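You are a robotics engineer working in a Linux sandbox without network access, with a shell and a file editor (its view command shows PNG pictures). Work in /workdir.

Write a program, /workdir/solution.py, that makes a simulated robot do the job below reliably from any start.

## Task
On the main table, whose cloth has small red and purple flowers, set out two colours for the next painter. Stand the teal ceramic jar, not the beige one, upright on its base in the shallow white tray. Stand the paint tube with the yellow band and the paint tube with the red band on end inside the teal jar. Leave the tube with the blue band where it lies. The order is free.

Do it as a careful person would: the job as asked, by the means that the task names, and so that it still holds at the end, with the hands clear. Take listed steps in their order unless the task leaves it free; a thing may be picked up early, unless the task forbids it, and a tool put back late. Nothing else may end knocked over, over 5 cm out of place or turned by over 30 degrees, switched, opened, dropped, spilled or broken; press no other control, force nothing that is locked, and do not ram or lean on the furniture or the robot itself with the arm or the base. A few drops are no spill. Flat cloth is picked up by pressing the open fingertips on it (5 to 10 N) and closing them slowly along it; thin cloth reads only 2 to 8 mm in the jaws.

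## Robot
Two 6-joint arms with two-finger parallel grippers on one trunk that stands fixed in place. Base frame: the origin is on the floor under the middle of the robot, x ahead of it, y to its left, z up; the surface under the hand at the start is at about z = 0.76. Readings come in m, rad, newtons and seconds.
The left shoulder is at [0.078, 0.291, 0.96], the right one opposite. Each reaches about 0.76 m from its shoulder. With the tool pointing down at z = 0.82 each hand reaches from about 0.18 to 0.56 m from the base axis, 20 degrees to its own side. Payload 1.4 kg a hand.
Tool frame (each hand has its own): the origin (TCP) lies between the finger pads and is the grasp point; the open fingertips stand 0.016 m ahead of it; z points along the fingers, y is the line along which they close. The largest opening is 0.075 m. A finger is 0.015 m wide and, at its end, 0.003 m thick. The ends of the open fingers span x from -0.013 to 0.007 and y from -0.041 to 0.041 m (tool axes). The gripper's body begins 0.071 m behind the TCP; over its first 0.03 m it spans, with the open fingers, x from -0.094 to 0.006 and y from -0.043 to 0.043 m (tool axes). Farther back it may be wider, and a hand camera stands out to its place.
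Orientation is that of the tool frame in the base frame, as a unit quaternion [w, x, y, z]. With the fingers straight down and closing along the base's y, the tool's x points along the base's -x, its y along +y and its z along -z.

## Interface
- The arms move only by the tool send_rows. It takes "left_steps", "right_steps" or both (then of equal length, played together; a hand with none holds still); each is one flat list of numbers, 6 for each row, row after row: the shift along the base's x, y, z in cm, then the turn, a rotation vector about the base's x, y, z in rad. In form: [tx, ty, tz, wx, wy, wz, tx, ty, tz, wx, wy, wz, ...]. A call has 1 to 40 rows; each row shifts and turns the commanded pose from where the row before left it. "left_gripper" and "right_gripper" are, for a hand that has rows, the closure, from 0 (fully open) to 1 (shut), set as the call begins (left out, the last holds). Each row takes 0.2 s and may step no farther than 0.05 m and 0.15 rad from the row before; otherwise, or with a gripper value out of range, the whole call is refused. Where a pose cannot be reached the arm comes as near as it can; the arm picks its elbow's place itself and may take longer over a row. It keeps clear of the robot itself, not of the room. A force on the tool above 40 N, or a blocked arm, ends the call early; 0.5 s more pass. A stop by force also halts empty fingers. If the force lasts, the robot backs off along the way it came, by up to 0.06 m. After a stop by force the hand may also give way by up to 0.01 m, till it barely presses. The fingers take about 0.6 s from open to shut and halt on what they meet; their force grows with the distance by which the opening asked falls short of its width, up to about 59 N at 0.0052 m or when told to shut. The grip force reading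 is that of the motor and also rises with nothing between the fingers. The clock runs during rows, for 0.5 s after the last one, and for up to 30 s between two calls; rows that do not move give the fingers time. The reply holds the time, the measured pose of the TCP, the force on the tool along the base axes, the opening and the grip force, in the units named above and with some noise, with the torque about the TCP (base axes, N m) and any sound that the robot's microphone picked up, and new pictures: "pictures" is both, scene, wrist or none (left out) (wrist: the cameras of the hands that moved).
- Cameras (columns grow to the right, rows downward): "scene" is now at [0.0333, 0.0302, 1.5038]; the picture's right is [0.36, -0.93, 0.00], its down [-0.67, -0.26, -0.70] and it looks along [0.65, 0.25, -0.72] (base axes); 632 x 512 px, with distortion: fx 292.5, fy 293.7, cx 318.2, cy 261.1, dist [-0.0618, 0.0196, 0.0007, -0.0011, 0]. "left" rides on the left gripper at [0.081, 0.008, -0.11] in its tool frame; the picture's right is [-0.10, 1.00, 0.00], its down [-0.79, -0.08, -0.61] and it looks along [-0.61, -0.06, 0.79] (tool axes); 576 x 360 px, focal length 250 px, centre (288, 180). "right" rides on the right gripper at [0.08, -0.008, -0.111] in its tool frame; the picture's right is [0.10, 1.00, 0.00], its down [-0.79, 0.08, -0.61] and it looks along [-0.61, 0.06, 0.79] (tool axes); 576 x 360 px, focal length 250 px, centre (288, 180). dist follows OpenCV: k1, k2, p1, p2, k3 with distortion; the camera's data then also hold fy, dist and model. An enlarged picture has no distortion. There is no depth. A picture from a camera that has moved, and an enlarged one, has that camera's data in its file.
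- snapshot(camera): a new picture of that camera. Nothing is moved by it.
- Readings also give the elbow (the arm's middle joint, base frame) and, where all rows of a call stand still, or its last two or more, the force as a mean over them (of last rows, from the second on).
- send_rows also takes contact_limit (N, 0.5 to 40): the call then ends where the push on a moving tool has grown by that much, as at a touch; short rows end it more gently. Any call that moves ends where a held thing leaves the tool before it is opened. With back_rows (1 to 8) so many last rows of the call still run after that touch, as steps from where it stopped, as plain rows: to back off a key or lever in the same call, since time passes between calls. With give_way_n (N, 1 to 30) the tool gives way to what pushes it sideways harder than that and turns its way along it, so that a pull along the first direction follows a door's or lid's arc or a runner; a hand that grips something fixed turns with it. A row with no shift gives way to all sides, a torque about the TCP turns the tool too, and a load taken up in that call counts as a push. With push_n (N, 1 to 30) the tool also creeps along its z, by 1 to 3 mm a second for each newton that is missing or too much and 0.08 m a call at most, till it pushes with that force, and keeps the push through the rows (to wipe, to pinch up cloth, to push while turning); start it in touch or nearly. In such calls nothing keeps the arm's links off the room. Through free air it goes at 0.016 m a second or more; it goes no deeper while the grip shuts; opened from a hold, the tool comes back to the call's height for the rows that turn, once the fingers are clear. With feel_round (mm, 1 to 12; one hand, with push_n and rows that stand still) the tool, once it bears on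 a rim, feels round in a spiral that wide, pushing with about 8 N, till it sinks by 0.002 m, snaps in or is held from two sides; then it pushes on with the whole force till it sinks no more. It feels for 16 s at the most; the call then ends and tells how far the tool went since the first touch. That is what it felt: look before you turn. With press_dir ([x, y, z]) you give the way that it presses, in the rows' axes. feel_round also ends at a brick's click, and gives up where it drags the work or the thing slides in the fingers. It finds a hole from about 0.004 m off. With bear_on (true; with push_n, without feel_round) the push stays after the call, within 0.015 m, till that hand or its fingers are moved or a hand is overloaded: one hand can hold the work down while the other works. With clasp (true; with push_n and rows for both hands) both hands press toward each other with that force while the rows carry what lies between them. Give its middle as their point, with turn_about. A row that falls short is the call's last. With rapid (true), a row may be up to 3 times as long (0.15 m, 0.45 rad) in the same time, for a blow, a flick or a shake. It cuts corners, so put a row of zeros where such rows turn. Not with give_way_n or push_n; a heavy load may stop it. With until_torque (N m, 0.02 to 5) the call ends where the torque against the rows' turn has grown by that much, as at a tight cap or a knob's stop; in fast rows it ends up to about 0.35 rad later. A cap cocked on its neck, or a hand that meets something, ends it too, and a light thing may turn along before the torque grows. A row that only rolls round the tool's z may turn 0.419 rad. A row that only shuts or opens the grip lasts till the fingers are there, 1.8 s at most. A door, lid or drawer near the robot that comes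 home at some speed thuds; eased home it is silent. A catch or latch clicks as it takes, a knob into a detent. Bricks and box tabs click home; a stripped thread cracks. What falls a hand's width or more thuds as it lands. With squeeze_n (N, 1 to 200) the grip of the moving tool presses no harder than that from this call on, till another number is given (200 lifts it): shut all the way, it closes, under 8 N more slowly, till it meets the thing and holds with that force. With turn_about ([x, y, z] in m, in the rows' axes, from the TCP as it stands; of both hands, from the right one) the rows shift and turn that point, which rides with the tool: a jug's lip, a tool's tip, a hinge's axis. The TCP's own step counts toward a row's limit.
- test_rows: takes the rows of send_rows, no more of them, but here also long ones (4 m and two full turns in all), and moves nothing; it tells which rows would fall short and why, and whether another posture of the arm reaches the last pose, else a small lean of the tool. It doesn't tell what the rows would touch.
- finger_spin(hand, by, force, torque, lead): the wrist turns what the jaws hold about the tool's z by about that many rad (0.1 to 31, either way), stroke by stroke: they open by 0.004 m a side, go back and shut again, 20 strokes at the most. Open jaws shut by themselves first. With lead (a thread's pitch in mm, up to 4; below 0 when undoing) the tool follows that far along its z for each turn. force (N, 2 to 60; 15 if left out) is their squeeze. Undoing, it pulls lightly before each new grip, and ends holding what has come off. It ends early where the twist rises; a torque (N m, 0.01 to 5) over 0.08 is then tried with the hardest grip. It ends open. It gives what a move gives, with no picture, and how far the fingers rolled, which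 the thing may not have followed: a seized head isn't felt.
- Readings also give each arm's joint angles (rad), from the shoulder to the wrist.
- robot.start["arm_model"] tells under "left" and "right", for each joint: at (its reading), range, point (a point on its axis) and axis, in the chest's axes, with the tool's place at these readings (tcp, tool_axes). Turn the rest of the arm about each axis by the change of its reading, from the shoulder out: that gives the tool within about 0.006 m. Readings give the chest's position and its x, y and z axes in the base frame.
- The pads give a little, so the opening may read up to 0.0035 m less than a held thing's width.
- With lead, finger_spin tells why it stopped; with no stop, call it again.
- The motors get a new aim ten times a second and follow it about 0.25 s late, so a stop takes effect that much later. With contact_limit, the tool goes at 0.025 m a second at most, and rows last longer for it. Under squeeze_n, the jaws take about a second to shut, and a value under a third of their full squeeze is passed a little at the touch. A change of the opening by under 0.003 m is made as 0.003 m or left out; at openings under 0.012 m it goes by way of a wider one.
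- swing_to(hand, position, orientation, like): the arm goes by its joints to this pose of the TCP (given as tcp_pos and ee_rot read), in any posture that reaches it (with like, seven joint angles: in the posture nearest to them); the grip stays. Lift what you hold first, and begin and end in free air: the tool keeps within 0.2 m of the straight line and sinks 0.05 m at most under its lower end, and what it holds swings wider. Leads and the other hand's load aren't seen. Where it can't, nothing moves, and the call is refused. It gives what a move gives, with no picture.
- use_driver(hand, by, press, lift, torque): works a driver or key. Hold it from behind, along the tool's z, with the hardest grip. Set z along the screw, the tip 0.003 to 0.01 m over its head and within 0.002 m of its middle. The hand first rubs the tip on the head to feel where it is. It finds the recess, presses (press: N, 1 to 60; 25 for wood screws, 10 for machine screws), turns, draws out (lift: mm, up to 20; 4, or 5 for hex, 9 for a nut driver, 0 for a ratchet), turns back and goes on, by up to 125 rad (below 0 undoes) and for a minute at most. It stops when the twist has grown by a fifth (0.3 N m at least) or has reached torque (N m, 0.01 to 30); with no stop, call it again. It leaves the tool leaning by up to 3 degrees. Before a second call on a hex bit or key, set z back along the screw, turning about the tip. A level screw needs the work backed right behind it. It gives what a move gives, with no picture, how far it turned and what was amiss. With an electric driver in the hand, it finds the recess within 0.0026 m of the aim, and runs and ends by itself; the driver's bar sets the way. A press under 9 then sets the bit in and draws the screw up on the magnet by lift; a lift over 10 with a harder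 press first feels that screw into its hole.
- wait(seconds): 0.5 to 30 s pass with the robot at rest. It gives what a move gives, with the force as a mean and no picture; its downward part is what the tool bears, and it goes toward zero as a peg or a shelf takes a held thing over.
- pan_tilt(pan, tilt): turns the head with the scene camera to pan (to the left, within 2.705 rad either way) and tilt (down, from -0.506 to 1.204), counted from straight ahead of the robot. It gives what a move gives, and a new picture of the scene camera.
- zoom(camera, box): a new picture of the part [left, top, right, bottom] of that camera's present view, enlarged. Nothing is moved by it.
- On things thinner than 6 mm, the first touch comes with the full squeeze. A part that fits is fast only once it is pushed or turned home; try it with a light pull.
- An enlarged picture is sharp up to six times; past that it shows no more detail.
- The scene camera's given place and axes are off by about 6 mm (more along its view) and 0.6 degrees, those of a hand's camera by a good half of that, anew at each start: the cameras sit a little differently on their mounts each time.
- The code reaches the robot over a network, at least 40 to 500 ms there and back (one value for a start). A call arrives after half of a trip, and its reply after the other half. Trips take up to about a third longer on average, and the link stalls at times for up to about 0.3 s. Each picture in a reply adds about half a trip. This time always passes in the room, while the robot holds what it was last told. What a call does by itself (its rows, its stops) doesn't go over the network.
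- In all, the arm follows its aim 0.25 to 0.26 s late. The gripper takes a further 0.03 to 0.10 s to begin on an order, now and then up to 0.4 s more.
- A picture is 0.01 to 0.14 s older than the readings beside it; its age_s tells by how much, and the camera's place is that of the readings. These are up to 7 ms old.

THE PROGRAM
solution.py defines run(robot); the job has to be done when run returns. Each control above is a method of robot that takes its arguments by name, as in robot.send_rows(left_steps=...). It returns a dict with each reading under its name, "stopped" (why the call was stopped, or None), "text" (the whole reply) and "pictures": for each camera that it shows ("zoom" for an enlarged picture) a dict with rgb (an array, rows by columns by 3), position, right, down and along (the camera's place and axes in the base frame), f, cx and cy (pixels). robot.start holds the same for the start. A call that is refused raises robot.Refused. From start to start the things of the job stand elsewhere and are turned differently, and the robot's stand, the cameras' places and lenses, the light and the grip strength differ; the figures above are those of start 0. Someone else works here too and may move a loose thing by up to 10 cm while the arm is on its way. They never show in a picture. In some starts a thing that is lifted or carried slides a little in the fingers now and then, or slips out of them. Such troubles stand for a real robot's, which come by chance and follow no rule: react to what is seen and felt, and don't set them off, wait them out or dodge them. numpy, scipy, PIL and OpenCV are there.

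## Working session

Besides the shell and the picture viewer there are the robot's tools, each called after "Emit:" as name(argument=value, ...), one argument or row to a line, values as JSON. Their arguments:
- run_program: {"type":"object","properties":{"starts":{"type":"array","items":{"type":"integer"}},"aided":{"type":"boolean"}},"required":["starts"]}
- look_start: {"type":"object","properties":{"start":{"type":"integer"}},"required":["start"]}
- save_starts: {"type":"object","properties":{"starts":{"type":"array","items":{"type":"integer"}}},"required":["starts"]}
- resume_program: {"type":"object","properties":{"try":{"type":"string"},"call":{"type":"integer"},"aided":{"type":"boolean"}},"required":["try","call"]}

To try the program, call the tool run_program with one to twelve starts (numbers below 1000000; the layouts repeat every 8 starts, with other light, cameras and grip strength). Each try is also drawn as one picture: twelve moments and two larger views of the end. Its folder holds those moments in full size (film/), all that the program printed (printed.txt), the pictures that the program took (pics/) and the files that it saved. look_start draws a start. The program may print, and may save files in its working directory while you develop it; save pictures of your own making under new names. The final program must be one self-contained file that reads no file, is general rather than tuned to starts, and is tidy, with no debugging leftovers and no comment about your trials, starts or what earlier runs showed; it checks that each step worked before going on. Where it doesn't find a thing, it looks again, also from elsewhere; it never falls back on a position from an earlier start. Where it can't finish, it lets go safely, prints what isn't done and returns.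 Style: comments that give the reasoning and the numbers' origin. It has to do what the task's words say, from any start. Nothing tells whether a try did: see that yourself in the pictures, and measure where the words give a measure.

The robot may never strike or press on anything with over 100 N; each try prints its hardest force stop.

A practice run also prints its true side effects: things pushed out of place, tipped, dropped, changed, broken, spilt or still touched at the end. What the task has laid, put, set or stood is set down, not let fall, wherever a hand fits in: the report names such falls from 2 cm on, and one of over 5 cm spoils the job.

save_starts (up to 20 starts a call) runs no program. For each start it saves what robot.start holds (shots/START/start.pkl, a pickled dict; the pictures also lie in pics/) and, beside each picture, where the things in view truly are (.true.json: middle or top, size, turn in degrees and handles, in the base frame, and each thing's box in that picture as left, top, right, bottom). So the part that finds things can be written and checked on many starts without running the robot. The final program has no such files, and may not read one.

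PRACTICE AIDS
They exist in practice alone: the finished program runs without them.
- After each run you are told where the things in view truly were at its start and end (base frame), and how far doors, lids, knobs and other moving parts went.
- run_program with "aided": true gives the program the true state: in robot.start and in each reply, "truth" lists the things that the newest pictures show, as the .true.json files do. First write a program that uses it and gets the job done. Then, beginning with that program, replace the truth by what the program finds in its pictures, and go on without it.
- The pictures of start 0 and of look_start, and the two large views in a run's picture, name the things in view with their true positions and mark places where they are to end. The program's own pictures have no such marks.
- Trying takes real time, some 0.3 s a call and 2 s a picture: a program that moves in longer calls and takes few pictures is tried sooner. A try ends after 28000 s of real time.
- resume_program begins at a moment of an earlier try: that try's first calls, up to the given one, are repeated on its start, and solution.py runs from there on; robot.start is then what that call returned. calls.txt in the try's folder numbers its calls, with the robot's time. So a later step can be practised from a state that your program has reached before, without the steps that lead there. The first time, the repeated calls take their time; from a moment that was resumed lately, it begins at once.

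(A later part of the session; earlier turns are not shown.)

Emit:
run_program(
  starts=[83,84,85,86,87,88,89,90,91,92,93,94],
)

```text
start 83: the program ran to its end; ended at 418 s after 260 calls; force stops 0; side effects: none; picture: runs/093_start83/film.png
truly, at the start (base frame, m): brush jar middle [0.78, 0.16, 0.825], turned 90.0 degrees; white paint tray top [0.58, 0.16, 0.763], turned 90.0 degrees; lemon yellow paint tube middle [0.518, -0.05, 0.771], turned -174.0 degrees; cadmium red paint tube middle [0.518, -0.1, 0.771], turned 178.0 degrees; ultramarine paint tube middle [0.518, -0.149, 0.771], turned 170.0 degrees; paint tray middle [0.58, 0.16, 0.772], turned 90.0 degrees; drawing pencil middle [0.52, -0.34, 0.764], turned 110.0 degrees
truly, at the end (base frame, m): brush jar middle [0.584, 0.161, 0.829], turned 82.0 degrees; white paint tray top [0.58, 0.16, 0.763], turned 90.0 degrees; lemon yellow paint tube middle [0.593, 0.177, 0.817], turned 82.0 degrees; brush jar top [0.584, 0.161, 0.768], turned 82.0 degrees; cadmium red paint tube middle [0.592, 0.157, 0.819], turned 73.0 degrees; drawing pencil middle [0.52, -0.34, 0.764], turned 110.0 degrees; paper sign middle [0.54, -0.64, 0.76], its own corners [[0.658, -0.501, 0.76], [0.449, -0.483, 0.76], [0.423, -0.779, 0.76], [0.632, -0.797, 0.76]], 100% lying open
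Done: the teal jar stands in the tray, with both tubes in it.

start 84: the program ran to its end; ended at 526 s after 296 calls; force stops 0; side effects: none; picture: runs/093_start84/film.png
truly, at the start (base frame, m): brush jar middle [0.78, 0.16, 0.825], turned 90.0 degrees; white paint tray top [0.58, 0.16, 0.763], turned 90.0 degrees; lemon yellow paint tube middle [0.518, -0.05, 0.771], turned -174.0 degrees; brush jar top [0.78, 0.16, 0.764], turned 90.0 degrees; cadmium red paint tube middle [0.518, -0.1, 0.771], turned 178.0 degrees; ultramarine paint tube middle [0.518, -0.149, 0.771], turned 170.0 degrees; paint tray middle [0.58, 0.16, 0.772], turned 90.0 degrees; drawing pencil middle [0.52, -0.34, 0.764], turned 110.0 degrees
truly, at the end (base frame, m): brush jar middle [0.584, 0.159, 0.829], turned 91.0 degrees; white paint tray top [0.58, 0.16, 0.763], turned 90.0 degrees; lemon yellow paint tube middle [0.587, 0.174, 0.815], turned 83.0 degrees; brush jar top [0.584, 0.159, 0.768], turned 91.0 degrees; cadmium red paint tube middle [0.592, 0.156, 0.818], turned 75.0 degrees; drawing pencil middle [0.52, -0.34, 0.764], turned 110.0 degrees; paper sign middle [0.54, -0.64, 0.76], its own corners [[0.658, -0.501, 0.76], [0.449, -0.483, 0.76], [0.423, -0.779, 0.76], [0.632, -0.797, 0.76]], 100% lying open
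Done: the teal jar stands in the tray, with both tubes in it.

start 85: the program ran to its end; ended at 459 s after 277 calls; force stops 0; side effects: none; picture: runs/093_start85/film.png
truly, at the start (base frame, m): brush jar middle [0.78, 0.21, 0.825], turned 90.0 degrees; white paint tray top [0.58, 0.21, 0.763], turned 90.0 degrees; lemon yellow paint tube middle [0.518, 0.0, 0.771], turned -174.0 degrees; brush jar top [0.78, 0.21, 0.764], turned 90.0 degrees; cadmium red paint tube middle [0.518, -0.05, 0.771], turned 178.0 degrees; paint tray middle [0.58, 0.21, 0.772], turned 90.0 degrees; ultramarine paint tube middle [0.518, -0.1, 0.771], turned 170.0 degrees; drawing pencil middle [0.52, -0.29, 0.764], turned 110.0 degrees
truly, at the end (base frame, m): brush jar middle [0.586, 0.209, 0.829], turned 78.0 degrees; white paint tray top [0.58, 0.21, 0.763], turned 90.0 degrees; lemon yellow paint tube middle [0.602, 0.223, 0.819], turned 66.0 degrees; brush jar top [0.586, 0.209, 0.768], turned 78.0 degrees; cadmium red paint tube middle [0.595, 0.204, 0.82], turned 68.0 degrees; paper sign middle [0.54, -0.59, 0.76], its own corners [[0.658, -0.451, 0.76], [0.448, -0.433, 0.76], [0.422, -0.729, 0.76], [0.632, -0.747, 0.76]], 100% lying open; drawing pencil middle [0.52, -0.29, 0.764], turned 110.0 degrees
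Done: the teal jar stands in the tray, with both tubes in it.

start 86: the program ran to its end; ended at 579 s after 320 calls; force stops 0; side effects: none; picture: runs/093_start86/film.png
truly, at the start (base frame, m): brush jar middle [0.78, 0.16, 0.825], turned 90.0 degrees; white paint tray top [0.58, 0.16, 0.763], turned 90.0 degrees; lemon yellow paint tube middle [0.518, -0.05, 0.771], turned -174.0 degrees; cadmium red paint tube middle [0.518, -0.1, 0.771], turned 178.0 degrees; paint tray middle [0.58, 0.16, 0.772], turned 90.0 degrees; ultramarine paint tube middle [0.518, -0.15, 0.771], turned 170.0 degrees; drawing pencil middle [0.52, -0.34, 0.764], turned 110.0 degrees
truly, at the end (base frame, m): brush jar middle [0.585, 0.16, 0.829], turned 91.0 degrees; white paint tray top [0.58, 0.16, 0.763], turned 90.0 degrees; lemon yellow paint tube middle [0.599, 0.175, 0.818], turned 63.0 degrees; brush jar top [0.585, 0.16, 0.768], turned 91.0 degrees; cadmium red paint tube middle [0.593, 0.155, 0.819], turned 74.0 degrees; drawing pencil middle [0.52, -0.34, 0.764], turned 110.0 degrees; paper sign middle [0.54, -0.64, 0.76], its own corners [[0.658, -0.501, 0.76], [0.448, -0.483, 0.76], [0.422, -0.779, 0.76], [0.632, -0.797, 0.76]], 100% lying open
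Setback: the jar is not where it was
Done: the teal jar stands in the tray, with both tubes in it.

start 87: the program ran to its end; ended at 597 s after 284 calls; force stops 0; side effects: none; picture: runs/093_start87/film.png
truly, at the start (base frame, m): brush jar middle [0.78, 0.16, 0.825], turned 90.0 degrees; white paint tray top [0.58, 0.16, 0.763], turned 90.0 degrees; lemon yellow paint tube middle [0.518, -0.05, 0.771], turned -174.0 degrees; brush jar top [0.78, 0.16, 0.764], turned 90.0 degrees; cadmium red paint tube middle [0.518, -0.1, 0.771], turned 178.0 degrees; paint tray middle [0.58, 0.16, 0.772], turned 90.0 degrees; ultramarine paint tube middle [0.518, -0.15, 0.771], turned 170.0 degrees; drawing pencil middle [0.52, -0.34, 0.764], turned 110.0 degrees
truly, at the end (base frame, m): brush jar middle [0.584, 0.157, 0.829], turned 92.0 degrees; white paint tray top [0.58, 0.16, 0.763], turned 90.0 degrees; lemon yellow paint tube middle [0.594, 0.174, 0.818], turned 81.0 degrees; brush jar top [0.584, 0.157, 0.768], turned 92.0 degrees; cadmium red paint tube middle [0.594, 0.154, 0.819], turned 81.0 degrees; drawing pencil middle [0.52, -0.34, 0.764], turned 110.0 degrees; paper sign middle [0.54, -0.64, 0.76], its own corners [[0.658, -0.501, 0.76], [0.448, -0.483, 0.76], [0.422, -0.779, 0.76], [0.632, -0.797, 0.76]], 100% lying open
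Done: the teal jar stands in the tray, with both tubes in it.

start 88: the program ran to its end; ended at 514 s after 299 calls; force stops 0; side effects: none; picture: runs/093_start88/film.png
truly, at the start (base frame, m): brush jar middle [0.78, 0.16, 0.825], turned 90.0 degrees; white paint tray top [0.58, 0.16, 0.763], turned 90.0 degrees; lemon yellow paint tube middle [0.518, -0.05, 0.771], turned -174.0 degrees; brush jar top [0.78, 0.16, 0.764], turned 90.0 degrees; cadmium red paint tube middle [0.518, -0.1, 0.771], turned 178.0 degrees; ultramarine paint tube middle [0.518, -0.15, 0.771], turned 170.0 degrees; paint tray middle [0.58, 0.16, 0.772], turned 90.0 degrees; drawing pencil middle [0.52, -0.34, 0.764], turned 110.0 degrees
truly, at the end (base frame, m): brush jar middle [0.585, 0.16, 0.829], turned 82.0 degrees; white paint tray top [0.58, 0.16, 0.763], turned 90.0 degrees; lemon yellow paint tube middle [0.598, 0.176, 0.819], turned 66.0 degrees; brush jar top [0.585, 0.16, 0.768], turned 82.0 degrees; cadmium red paint tube middle [0.594, 0.154, 0.819], turned 75.0 degrees; drawing pencil middle [0.52, -0.34, 0.764], turned 110.0 degrees; paper sign middle [0.54, -0.64, 0.76], its own corners [[0.658, -0.501, 0.76], [0.448, -0.483, 0.76], [0.422, -0.779, 0.76], [0.632, -0.797, 0.76]], 100% lying open
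Setback: a move ended early (stopped in row 5 (left hand): the arm was blocked; the commanded pose is now the measured one)
Done: the teal jar stands in the tray, with both tubes in it.

start 89: the program ran to its end; ended at 550 s after 302 calls; force stops 0; side effects: none; picture: runs/093_start89/film.png
truly, at the start (base frame, m): brush jar middle [0.78, 0.21, 0.825], turned 90.0 degrees; white paint tray top [0.58, 0.21, 0.763], turned 90.0 degrees; lemon yellow paint tube middle [0.518, 0.0, 0.771], turned -174.0 degrees; brush jar top [0.78, 0.21, 0.764], turned 90.0 degrees; cadmium red paint tube middle [0.518, -0.05, 0.771], turned 178.0 degrees; ultramarine paint tube middle [0.518, -0.1, 0.771], turned 170.0 degrees; paint tray middle [0.58, 0.21, 0.772], turned 90.0 degrees; drawing pencil middle [0.52, -0.29, 0.764], turned 110.0 degrees
truly, at the end (base frame, m): brush jar middle [0.582, 0.21, 0.829], turned 78.0 degrees; white paint tray top [0.58, 0.21, 0.763], turned 90.0 degrees; lemon yellow paint tube middle [0.601, 0.222, 0.819], turned 60.0 degrees; brush jar top [0.582, 0.21, 0.768], turned 78.0 degrees; cadmium red paint tube middle [0.588, 0.204, 0.82], turned 88.0 degrees; paper sign middle [0.54, -0.59, 0.76], its own corners [[0.658, -0.451, 0.76], [0.448, -0.433, 0.76], [0.422, -0.729, 0.76], [0.632, -0.747, 0.76]], 100% lying open; drawing pencil middle [0.52, -0.29, 0.764], turned 110.0 degrees
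Done: the teal jar stands in the tray, with both tubes in it.

start 90: the program ran to its end; ended at 510 s after 318 calls; force stops 0; side effects: none; picture: runs/093_start90/film.png
truly, at the start (base frame, m): brush jar middle [0.78, 0.16, 0.825], turned 90.0 degrees; white paint tray top [0.58, 0.16, 0.763], turned 90.0 degrees; lemon yellow paint tube middle [0.518, -0.05, 0.771], turned -174.0 degrees; brush jar top [0.78, 0.16, 0.764], turned 90.0 degrees; cadmium red paint tube middle [0.518, -0.1, 0.771], turned 178.0 degrees; ultramarine paint tube middle [0.518, -0.149, 0.771], turned 170.0 degrees; paint tray middle [0.58, 0.16, 0.772], turned 90.0 degrees; drawing pencil middle [0.52, -0.34, 0.764], turned 110.0 degrees
truly, at the end (base frame, m): brush jar middle [0.584, 0.163, 0.829], turned 84.0 degrees; white paint tray top [0.58, 0.16, 0.763], turned 90.0 degrees; lemon yellow paint tube middle [0.599, 0.179, 0.819], turned 59.0 degrees; brush jar top [0.584, 0.163, 0.768], turned 84.0 degrees; cadmium red paint tube middle [0.591, 0.157, 0.819], turned 69.0 degrees; drawing pencil middle [0.52, -0.34, 0.764], turned 110.0 degrees; paper sign middle [0.54, -0.64, 0.76], its own corners [[0.658, -0.501, 0.76], [0.449, -0.483, 0.76], [0.423, -0.779, 0.76], [0.632, -0.797, 0.76]], 100% lying open
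Setback: the jar is not where it was
Setback: the yellow tube has shifted in the fingers
Done: the teal jar stands in the tray, with both tubes in it.

start 91: the program ran to its end; ended at 512 s after 264 calls; force stops 0; side effects: none; picture: runs/093_start91/film.png
truly, at the start (base frame, m): brush jar middle [0.78, 0.16, 0.825], turned 90.0 degrees; white paint tray top [0.58, 0.16, 0.763], turned 90.0 degrees; lemon yellow paint tube middle [0.518, -0.05, 0.771], turned -174.0 degrees; cadmium red paint tube middle [0.518, -0.1, 0.771], turned 178.0 degrees; ultramarine paint tube middle [0.518, -0.15, 0.771], turned 170.0 degrees; paint tray middle [0.58, 0.16, 0.772], turned 90.0 degrees; drawing pencil middle [0.52, -0.34, 0.764], turned 110.0 degrees
truly, at the end (base frame, m): brush jar middle [0.584, 0.16, 0.829], turned 77.0 degrees; white paint tray top [0.58, 0.16, 0.763], turned 90.0 degrees; lemon yellow paint tube middle [0.603, 0.173, 0.819], turned 44.0 degrees; brush jar top [0.584, 0.16, 0.768], turned 77.0 degrees; cadmium red paint tube middle [0.589, 0.154, 0.819], turned 73.0 degrees; drawing pencil middle [0.52, -0.34, 0.764], turned 110.0 degrees; paper sign middle [0.54, -0.64, 0.76], its own corners [[0.658, -0.501, 0.76], [0.448, -0.483, 0.76], [0.422, -0.779, 0.76], [0.632, -0.797, 0.76]], 100% lying open
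Setback: a move ended early (stopped in row 16 (right hand): the held thing left the tool; the commanded pose is now the measured one)
Done: the teal jar stands in the tray, with both tubes in it.

start 92: the program ran to its end; ended at 480 s after 293 calls; force stops 0; side effects: none; picture: runs/093_start92/film.png
truly, at the start (base frame, m): brush jar middle [0.78, 0.16, 0.825], turned 90.0 degrees; white paint tray top [0.58, 0.16, 0.763], turned 90.0 degrees; lemon yellow paint tube middle [0.518, -0.05, 0.771], turned -174.0 degrees; cadmium red paint tube middle [0.518, -0.1, 0.771], turned 178.0 degrees; ultramarine paint tube middle [0.518, -0.15, 0.771], turned 170.0 degrees; paint tray middle [0.58, 0.16, 0.772], turned 90.0 degrees; drawing pencil middle [0.52, -0.34, 0.764], turned 110.0 degrees
truly, at the end (base frame, m): brush jar middle [0.583, 0.16, 0.829], turned 74.0 degrees; white paint tray top [0.58, 0.16, 0.763], turned 90.0 degrees; lemon yellow paint tube middle [0.597, 0.175, 0.818], turned 77.0 degrees; brush jar top [0.583, 0.16, 0.768], turned 74.0 degrees; cadmium red paint tube middle [0.592, 0.156, 0.819], turned 77.0 degrees; drawing pencil middle [0.52, -0.34, 0.764], turned 110.0 degrees; paper sign middle [0.54, -0.64, 0.76], its own corners [[0.658, -0.501, 0.76], [0.448, -0.483, 0.76], [0.422, -0.779, 0.76], [0.632, -0.797, 0.76]], 100% lying open
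Done: the teal jar stands in the tray, with both tubes in it.

start 93: the program ran to its end; ended at 615 s after 378 calls; force stops 0; side effects: none; picture: runs/093_start93/film.png
truly, at the start (base frame, m): brush jar middle [0.78, 0.21, 0.825], turned 90.0 degrees; white paint tray top [0.58, 0.21, 0.763], turned 90.0 degrees; lemon yellow paint tube middle [0.518, 0.0, 0.771], turned -174.0 degrees; cadmium red paint tube middle [0.518, -0.05, 0.771], turned 178.0 degrees; ultramarine paint tube middle [0.518, -0.1, 0.771], turned 170.0 degrees; drawing pencil middle [0.52, -0.29, 0.764], turned 110.0 degrees
truly, at the end (base frame, m): brush jar middle [0.585, 0.212, 0.829], turned 97.0 degrees; white paint tray top [0.58, 0.21, 0.763], turned 90.0 degrees; lemon yellow paint tube middle [0.598, 0.231, 0.819], turned 57.0 degrees; brush jar top [0.585, 0.212, 0.768], turned 97.0 degrees; cadmium red paint tube middle [0.597, 0.208, 0.82], turned 64.0 degrees; paper sign middle [0.54, -0.59, 0.76], its own corners [[0.658, -0.451, 0.76], [0.448, -0.433, 0.76], [0.422, -0.729, 0.76], [0.632, -0.747, 0.76]], 100% lying open; drawing pencil middle [0.52, -0.29, 0.764], turned 110.0 degrees
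Setback: the jar is not where it was
Done: the teal jar stands in the tray, with both tubes in it.

start 94: the program ran to its end; ended at 575 s after 307 calls; force stops 0; side effects: none; picture: runs/093_start94/film.png
truly, at the start (base frame, m): brush jar middle [0.78, 0.16, 0.825], turned 90.0 degrees; white paint tray top [0.58, 0.16, 0.763], turned 90.0 degrees; lemon yellow paint tube middle [0.518, -0.05, 0.771], turned -174.0 degrees; cadmium red paint tube middle [0.518, -0.1, 0.771], turned 178.0 degrees; paint tray middle [0.58, 0.16, 0.772], turned 90.0 degrees; ultramarine paint tube middle [0.518, -0.15, 0.771], turned 170.0 degrees; drawing pencil middle [0.52, -0.34, 0.764], turned 110.0 degrees
truly, at the end (base frame, m): brush jar middle [0.583, 0.16, 0.829], turned 78.0 degrees; lemon yellow paint tube middle [0.583, 0.157, 0.816], turned -165.0 degrees; cadmium red paint tube middle [0.585, 0.179, 0.821], turned -95.0 degrees; drawing pencil middle [0.52, -0.34, 0.764], turned 110.0 degrees; paper sign middle [0.54, -0.64, 0.76], its own corners [[0.658, -0.501, 0.76], [0.448, -0.483, 0.76], [0.422, -0.779, 0.76], [0.632, -0.797, 0.76]], 100% lying open
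Setback: a tube is seen neither on the table nor in the jar
Done: the teal jar stands in the tray, with both tubes in it.
```

View /workdir/runs/093_start94/film.png

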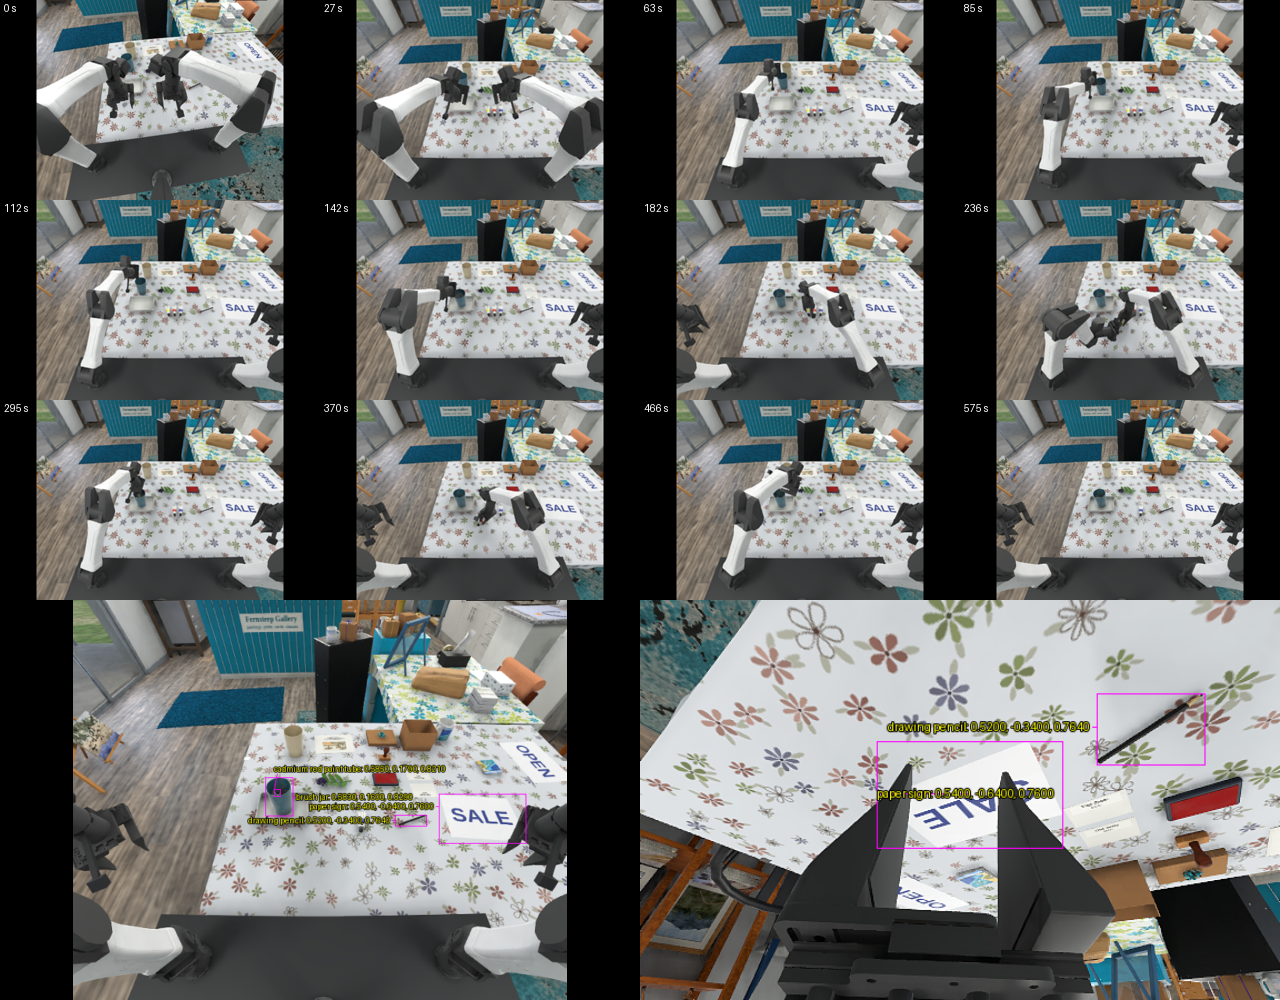

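View /workdir/runs/093_start91/film.png

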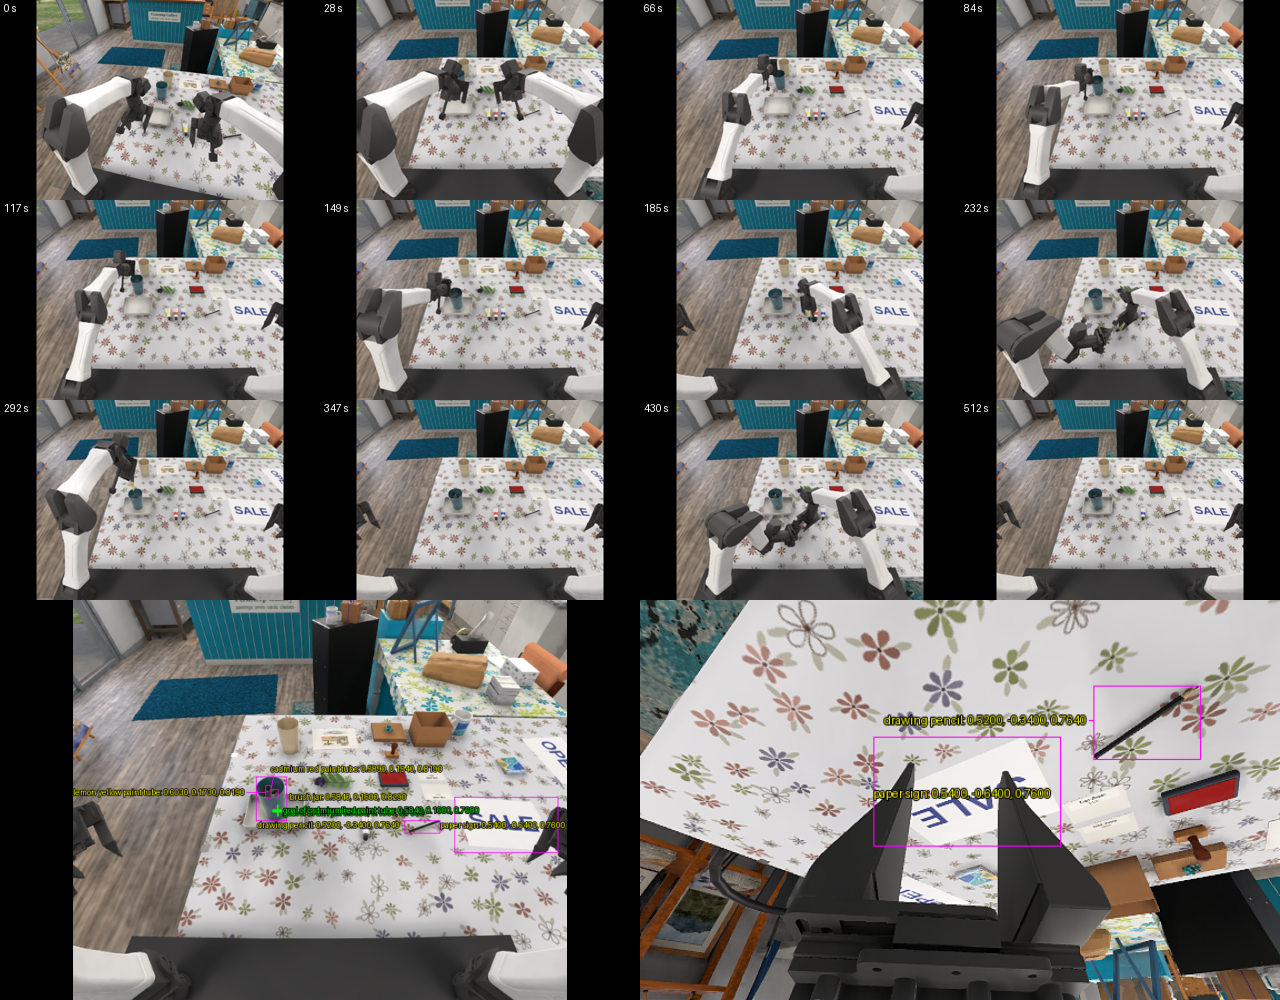

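```bash
cd /workdir && ls runs/093_start94 runs/093_start94/film; ls runs/093_start94/pics | grep png | tail -32; cat runs/093_start94/printed.txt; cmp solution.py final_candidate2.py && echo same
```

```text
runs/093_start94:
calls.txt
film
film.png
pics
printed.txt
solution.py

runs/093_start94/film:
00_0s.png
01_27s.png
02_63s.png
03_85s.png
04_112s.png
05_142s.png
06_182s.png
07_236s.png
08_295s.png
09_370s.png
10_466s.png
11_575s.png
283_zoom.png
284_zoom.png
286_left.png
287_zoom.png
288_zoom.png
291_left.png
295_left.png
297_left.png
301_zoom.png
302_zoom.png
303_zoom.png
304_zoom.png
307_left.png
308_zoom.png
311_left.png
313_left.png
315_left.png
319_right.png
321_right.png
323_right.png
326_left.png
329_left.png
331_left.png
334_right.png
336_right.png
338_right.png
342_zoom.png
343_zoom.png
344_zoom.png
345_zoom.png
347_left.png
348_zoom.png
Setback: a tube is seen neither on the table nor in the jar
Done: the teal jar stands in the tray, with both tubes in it.
same
```

```bash
cd /workdir && cat > t73.py <<'E'
import glob,cv2,numpy as np,sys
A=[];B=[]
for run in sorted(glob.glob('runs/'+sys.argv[1]+'_*')):
    z=sorted(glob.glob(run+'/pics/*_zoom.png'))
    t=cv2.imread(z[-5]); j=cv2.imread(z[-1])
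    t=cv2.resize(t,(420,340),interpolation=cv2.INTER_AREA)
    h,w=j.shape[:2]; j=j[:,w//2-h//2-40:w//2+h//2+40]; j=(255*(j/255.)**0.6).astype(np.uint8); j=cv2.resize(j,(320,262),interpolation=cv2.INTER_AREA)
    for im in (t,j): cv2.putText(im,run.split('start')[1],(5,22),0,0.8,(0,0,255),2)
    A.append(t);B.append(j)
def grid(L,c):
    L=L+[L[0]*0]*(-len(L)%c); return np.vstack([np.hstack(L[i:i+c]) for i in range(0,len(L),c)])
cv2.imwrite('m_table.png',grid(A,4)); cv2.imwrite('m_jar.png',grid(B,4))
E
python3 t73.py 093
python3 - <<'E'
import cv2,numpy as np
ims=[cv2.imread(f'/workdir/runs/093_start94/pics/{n}_zoom.png') for n in (308,348)]
cv2.imwrite('/workdir/m94.png',(255*(np.hstack(ims)/255.)**0.6).astype(np.uint8))
E
```

```text
(no output)
```

View /workdir/m_table.png

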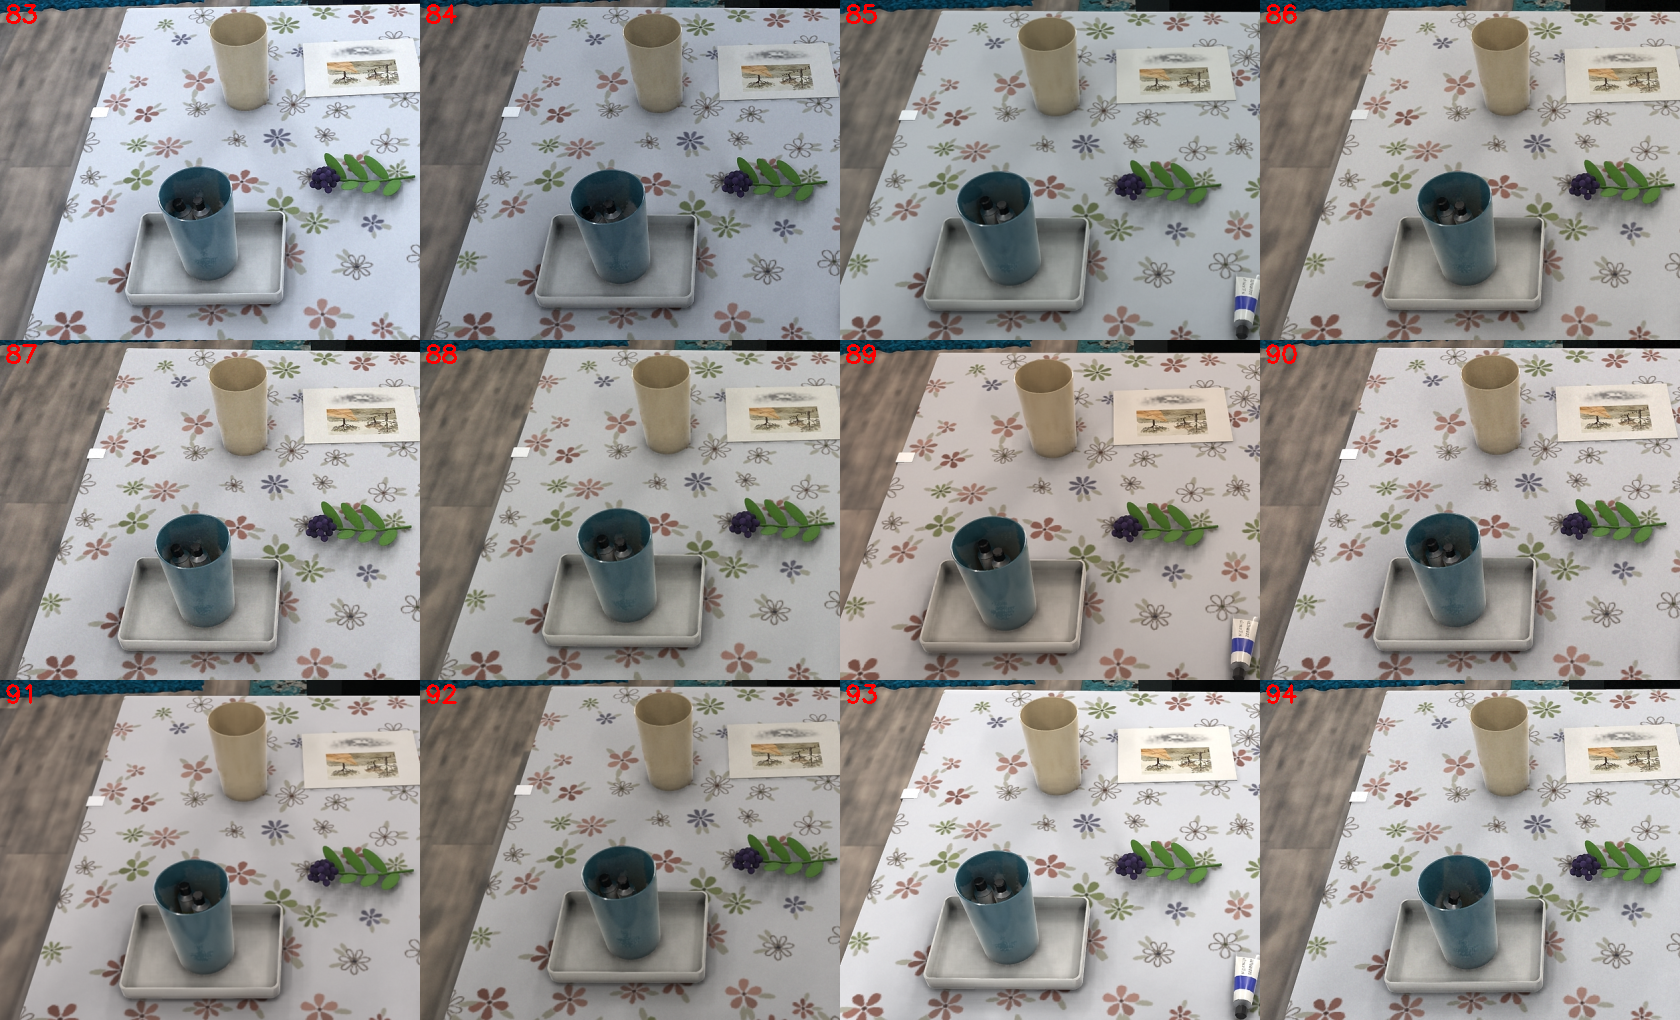

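View /workdir/m_jar.png

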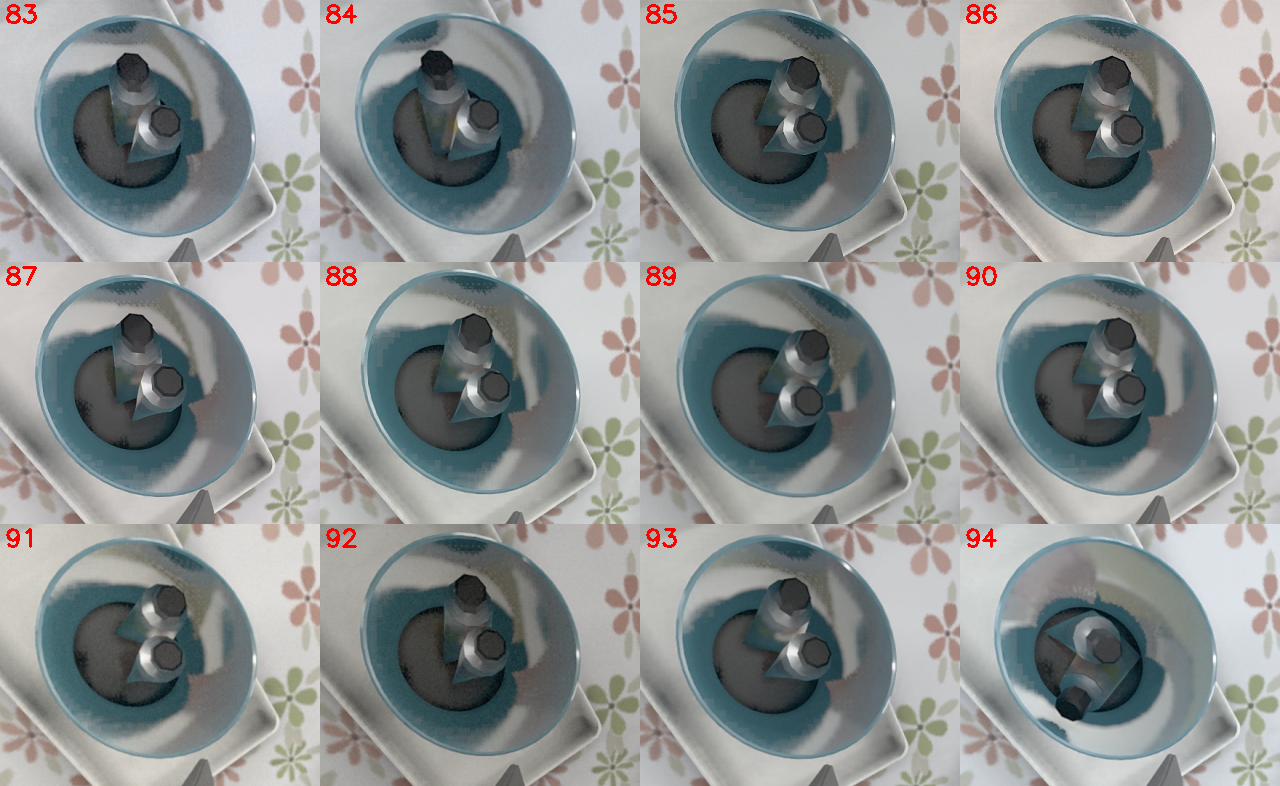

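View /workdir/m94.png

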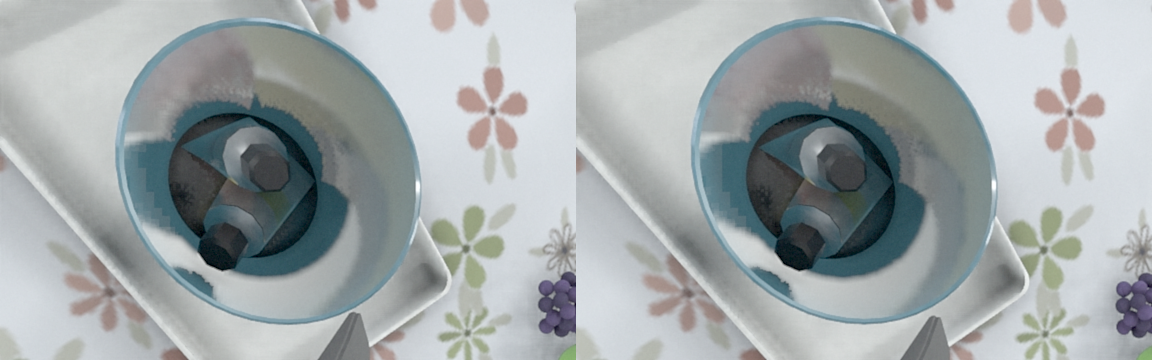

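```bash
cd /workdir && for s in 86 88 90 91 93; do echo "== $s"; grep -n wait runs/093_start$s/calls.txt | tr '\n' ';'; echo; done; R=runs/093_start91; n=$(grep wait $R/calls.txt | tail -1 | cut -d' ' -f1); sed -n "$((n-12)),$((n+14))p" $R/calls.txt | tr '\n' ';'; echo; ls $R/pics | grep png | tr '\n' ' '
```

```text
== 86
9:9 22.1 s wait;13:13 27.0 s wait;26:26 59.9 s wait;
== 88
9:9 22.4 s wait;13:13 27.6 s wait;63:63 134.5 s wait;
== 90
9:9 20.4 s wait;13:13 24.6 s wait;52:52 105.8 s wait;135:135 236.0 s wait;
== 91
9:9 23.6 s wait;13:13 29.3 s wait;99:99 205.2 s wait;
== 93
8:8 18.4 s wait;12:12 23.0 s wait;58:58 115.3 s wait;
87 183.9 s send_rows;88 184.3 s snapshot;89 185.1 s zoom;90 187.0 s send_rows;91 188.6 s send_rows;92 190.1 s send_rows;93 191.6 s send_rows;94 193.1 s send_rows;95 194.6 s send_rows;96 197.5 s send_rows;97 199.2 s send_rows;98 203.3 s send_rows;99 205.2 s wait;100 207.2 s send_rows;101 207.6 s snapshot;102 208.4 s zoom;103 209.0 s zoom;104 211.3 s send_rows;105 212.6 s send_rows;106 213.9 s send_rows;107 214.3 s snapshot;108 215.1 s zoom;109 215.7 s zoom;110 217.3 s send_rows;111 218.6 s send_rows;112 219.9 s send_rows;113 220.3 s snapshot;
000_left.png 000_right.png 000_scene.png 004_scene.png 005_zoom.png 006_zoom.png 007_zoom.png 008_zoom.png 012_left.png 013_right.png 017_left.png 018_right.png 023_zoom.png 024_zoom.png 025_zoom.png 026_zoom.png 029_left.png 031_left.png 034_left.png 037_left.png 054_zoom.png 055_zoom.png 056_zoom.png 057_zoom.png 060_left.png 062_left.png 065_left.png 070_left.png 072_left.png 078_left.png 079_zoom.png 084_left.png 085_zoom.png 096_zoom.png 097_zoom.png 098_zoom.png 100_zoom.png 102_right.png 104_zoom.png 106_right.png 107_zoom.png 109_right.png 110_zoom.png 124_right.png 125_zoom.png 127_zoom.png 131_right.png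 132_zoom.png 133_zoom.png 138_right.png 139_zoom.png 140_zoom.png 142_left.png 143_zoom.png 147_left.png 148_zoom.png 152_left.png 153_zoom.png 159_left.png 160_zoom.png 176_left.png 177_zoom.png 178_zoom.png 182_left.png 183_zoom.png 184_zoom.png 186_left.png 187_zoom.png 188_zoom.png 190_left.png 195_left.png 198_left.png 203_zoom.png 204_zoom.png 205_zoom.png 206_zoom.png 208_left.png 209_zoom.png 213_right.png 214_zoom.png 218_right.png 219_zoom.png 224_right.png 225_zoom.png 236_right.png 237_zoom.png 238_zoom.png 240_right.png 241_zoom.png 242_zoom.png 244_left.png 245_zoom.png 250_left.png 251_zoom.png 253_left.png 254_zoom.png 269_left.png 270_zoom.png 271_zoom.png 275_left.png 276_zoom.png 277_zoom.png 281_left.png 282_zoom.png 283_zoom.png 287_left.png 289_left.png 292_left.png 296_zoom.png 297_zoom.png 298_zoom.png 299_zoom.png 301_left.png 302_zoom.png 
```

```bash
cd /workdir && ls runs/093_start86/pics | grep png | sed -n 13,24p | tr '\n' ' '; echo; ls runs/093_start90/pics | grep png | sed -n 21,62p | tr '\n' ' '; echo; ls runs/093_start93/pics | grep png | sed -n 17,36p | tr '\n' ' '; echo; for s in 86 90 93; do sed -n 20,60p runs/093_start$s/calls.txt | awk '{printf "%s:%s ", $1, substr($4,1,4)}'; echo; done; sed -n 120,140p runs/093_start90/calls.txt | awk '{printf "%s:%s ", $1, substr($4,1,4)}'
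```

```text
023_zoom.png 024_zoom.png 025_zoom.png 026_zoom.png 029_left.png 031_left.png 038_zoom.png 039_zoom.png 040_zoom.png 041_zoom.png 044_left.png 047_left.png 
059_zoom.png 060_zoom.png 061_zoom.png 062_zoom.png 065_left.png 071_zoom.png 072_zoom.png 073_zoom.png 074_zoom.png 078_left.png 080_left.png 084_left.png 086_left.png 092_left.png 093_zoom.png 098_left.png 099_zoom.png 110_zoom.png 111_zoom.png 112_zoom.png 113_zoom.png 115_right.png 116_zoom.png 120_right.png 121_zoom.png 125_right.png 126_zoom.png 141_right.png 142_zoom.png 143_zoom.png 146_right.png 147_zoom.png 148_zoom.png 151_left.png 152_zoom.png 156_left.png 157_zoom.png 160_left.png 161_zoom.png 168_right.png 169_zoom.png 170_zoom.png 
027_left.png 029_left.png 032_left.png 037_left.png 057_zoom.png 058_zoom.png 059_zoom.png 060_zoom.png 063_left.png 065_left.png 068_left.png 071_left.png 078_zoom.png 080_zoom.png 081_zoom.png 082_zoom.png 085_left.png 087_left.png 090_left.png 095_left.png 
20:zoom 21:zoom 22:send 23:snap 24:send 25:snap 26:wait 27:send 28:send 29:send 30:zoom 31:zoom 32:zoom 33:zoom 34:send 35:snap 36:send 37:snap 38:send 39:snap 40:send 41:send 42:snap 43:snap 44:snap 45:send 46:send 47:send 48:send 49:send 50:send 51:send 52:send 53:send 54:send 55:zoom 56:zoom 57:zoom 58:zoom 59:send 60:snap 
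20:zoom 21:zoom 22:send 23:snap 24:send 25:snap 26:send 27:send 28:send 29:snap 30:send 31:send 32:snap 33:send 34:send 35:send 36:send 37:send 38:send 39:send 40:send 41:send 42:send 43:send 44:send 45:send 46:zoom 47:zoom 48:zoom 49:zoom 50:send 51:snap 52:wait 53:send 54:send 55:send 56:zoom 57:zoom 58:zoom 59:zoom 60:send 
20:zoom 21:send 22:snap 23:send 24:snap 25:send 26:snap 27:send 28:send 29:send 30:snap 31:send 32:send 33:send 34:send 35:send 36:send 37:send 38:send 39:send 40:send 41:send 42:send 43:send 44:send 45:zoom 46:zoom 47:zoom 48:zoom 49:send 50:snap 51:send 52:snap 53:send 54:snap 55:send 56:send 57:snap 58:wait 59:send 60:send 
120:snap 121:zoom 122:zoom 123:send 124:snap 125:zoom 126:send 127:send 128:send 129:snap 130:zoom 131:send 132:send 133:snap 134:zoom 135:wait 136:send 137:send 138:send 139:send 140:snap 
```

```bash
cd /workdir && python3 - <<'E'
import cv2,numpy as np
S=[(86,['023_zoom','029_left','031_left','038_zoom']),(90,['059_zoom','065_left','071_zoom','157_zoom']),(93,['057_zoom','068_left','071_left','078_zoom']),(91,['110_zoom','124_right','125_zoom','127_zoom']),(90,['161_zoom','168_right','169_zoom','170_zoom'])]
rows=[]
for s,ns in S:
    r=[]
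    for n in ns:
        im=cv2.imread(f'runs/093_start{s}/pics/{n}.png'); k=min(380/im.shape[1],260/im.shape[0]); im=cv2.resize(im,None,fx=k,fy=k,interpolation=cv2.INTER_AREA)
        c=np.zeros((260,380,3),np.uint8); c[:im.shape[0],:im.shape[1]]=im; cv2.putText(c,f'{s} {n}',(4,18),0,0.6,(0,0,255),2); r.append(c)
    rows.append(np.hstack(r))
cv2.imwrite('m.png',np.vstack(rows))
E
```

```text
(no output)
```

View /workdir/m.png

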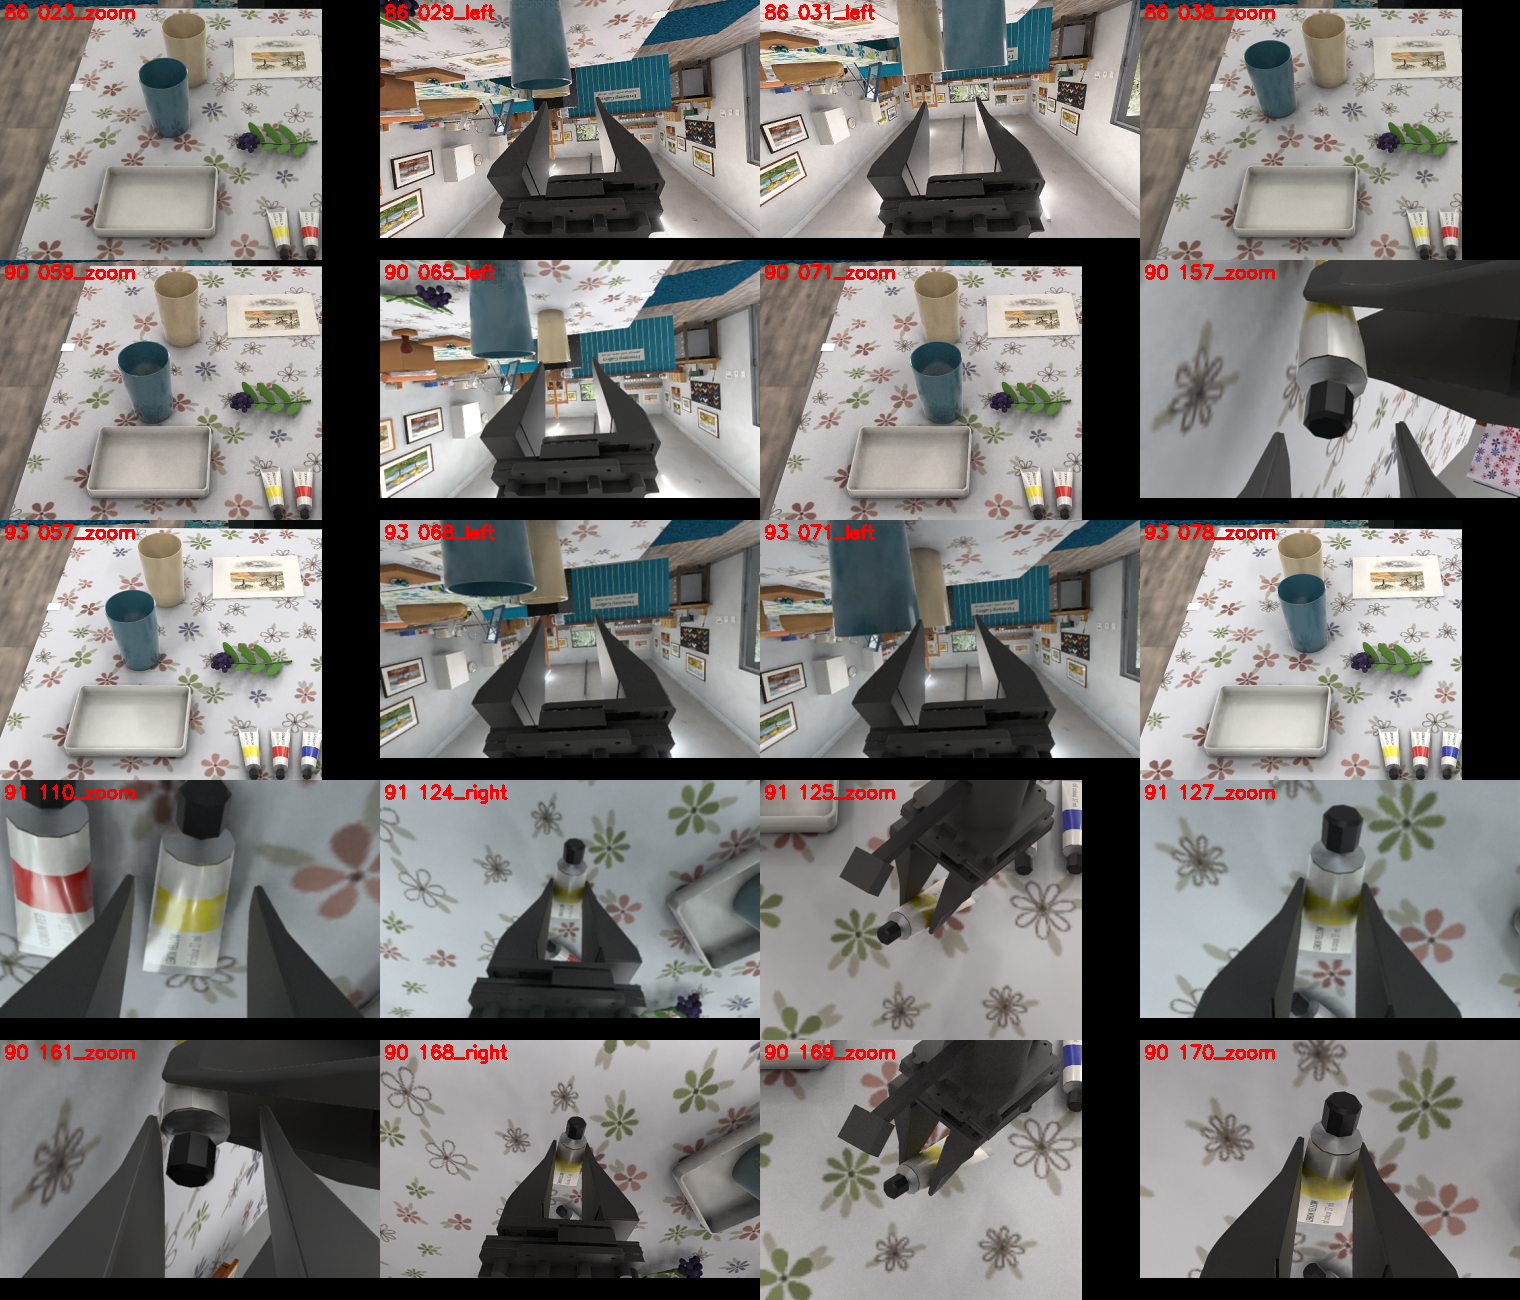

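```bash
cd /workdir && cmp solution.py runs/093_start94/solution.py && echo "identical to tested file"; grep -n "^import\|^from" solution.py; grep -n -i "#.*\(trial\|start [0-9]\|earlier run\|debug\|todo\|tries showed\)" solution.py; grep -n "open(\|imread\|imwrite\|pickle\|truth\|sleep" solution.py; python3 -m pyflakes solution.py 2>/dev/null; tail -22 solution.py
```

```text
identical to tested file
18:import copy
19:import itertools
21:import cv2
22:import numpy as np
23:from scipy.ndimage import grey_closing
24:from scipy.optimize import least_squares
25:from scipy.spatial import cKDTree
26:from scipy.spatial.transform import Rotation
                    return True
            # The last two come from a picture that defeats a fit.
            except (Retry, self.robot.Refused, ValueError, cv2.error) as trouble:
                print("Setback:", trouble)
                setbacks.append(str(trouble))
                shaken = True
                if setbacks.count(str(trouble)) == PATIENCE:
                    break
        return False

    def work(self):
        if self.persist(self.step, STEPS):
            print("Done: the teal jar stands in the tray, with both tubes in it.")
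            return
        self.persist(self.let_go, PATIENCE)
        undone = [] if self.jar_placed() else ["the teal jar is not in the tray"]
        undone += [f"the {t.name} is not in the jar" for t in self.tubes if t not in self.inside]
        print("Not done:", "; ".join(undone) or "the last check of the jar")


def run(robot):
    Job(robot).work()
```

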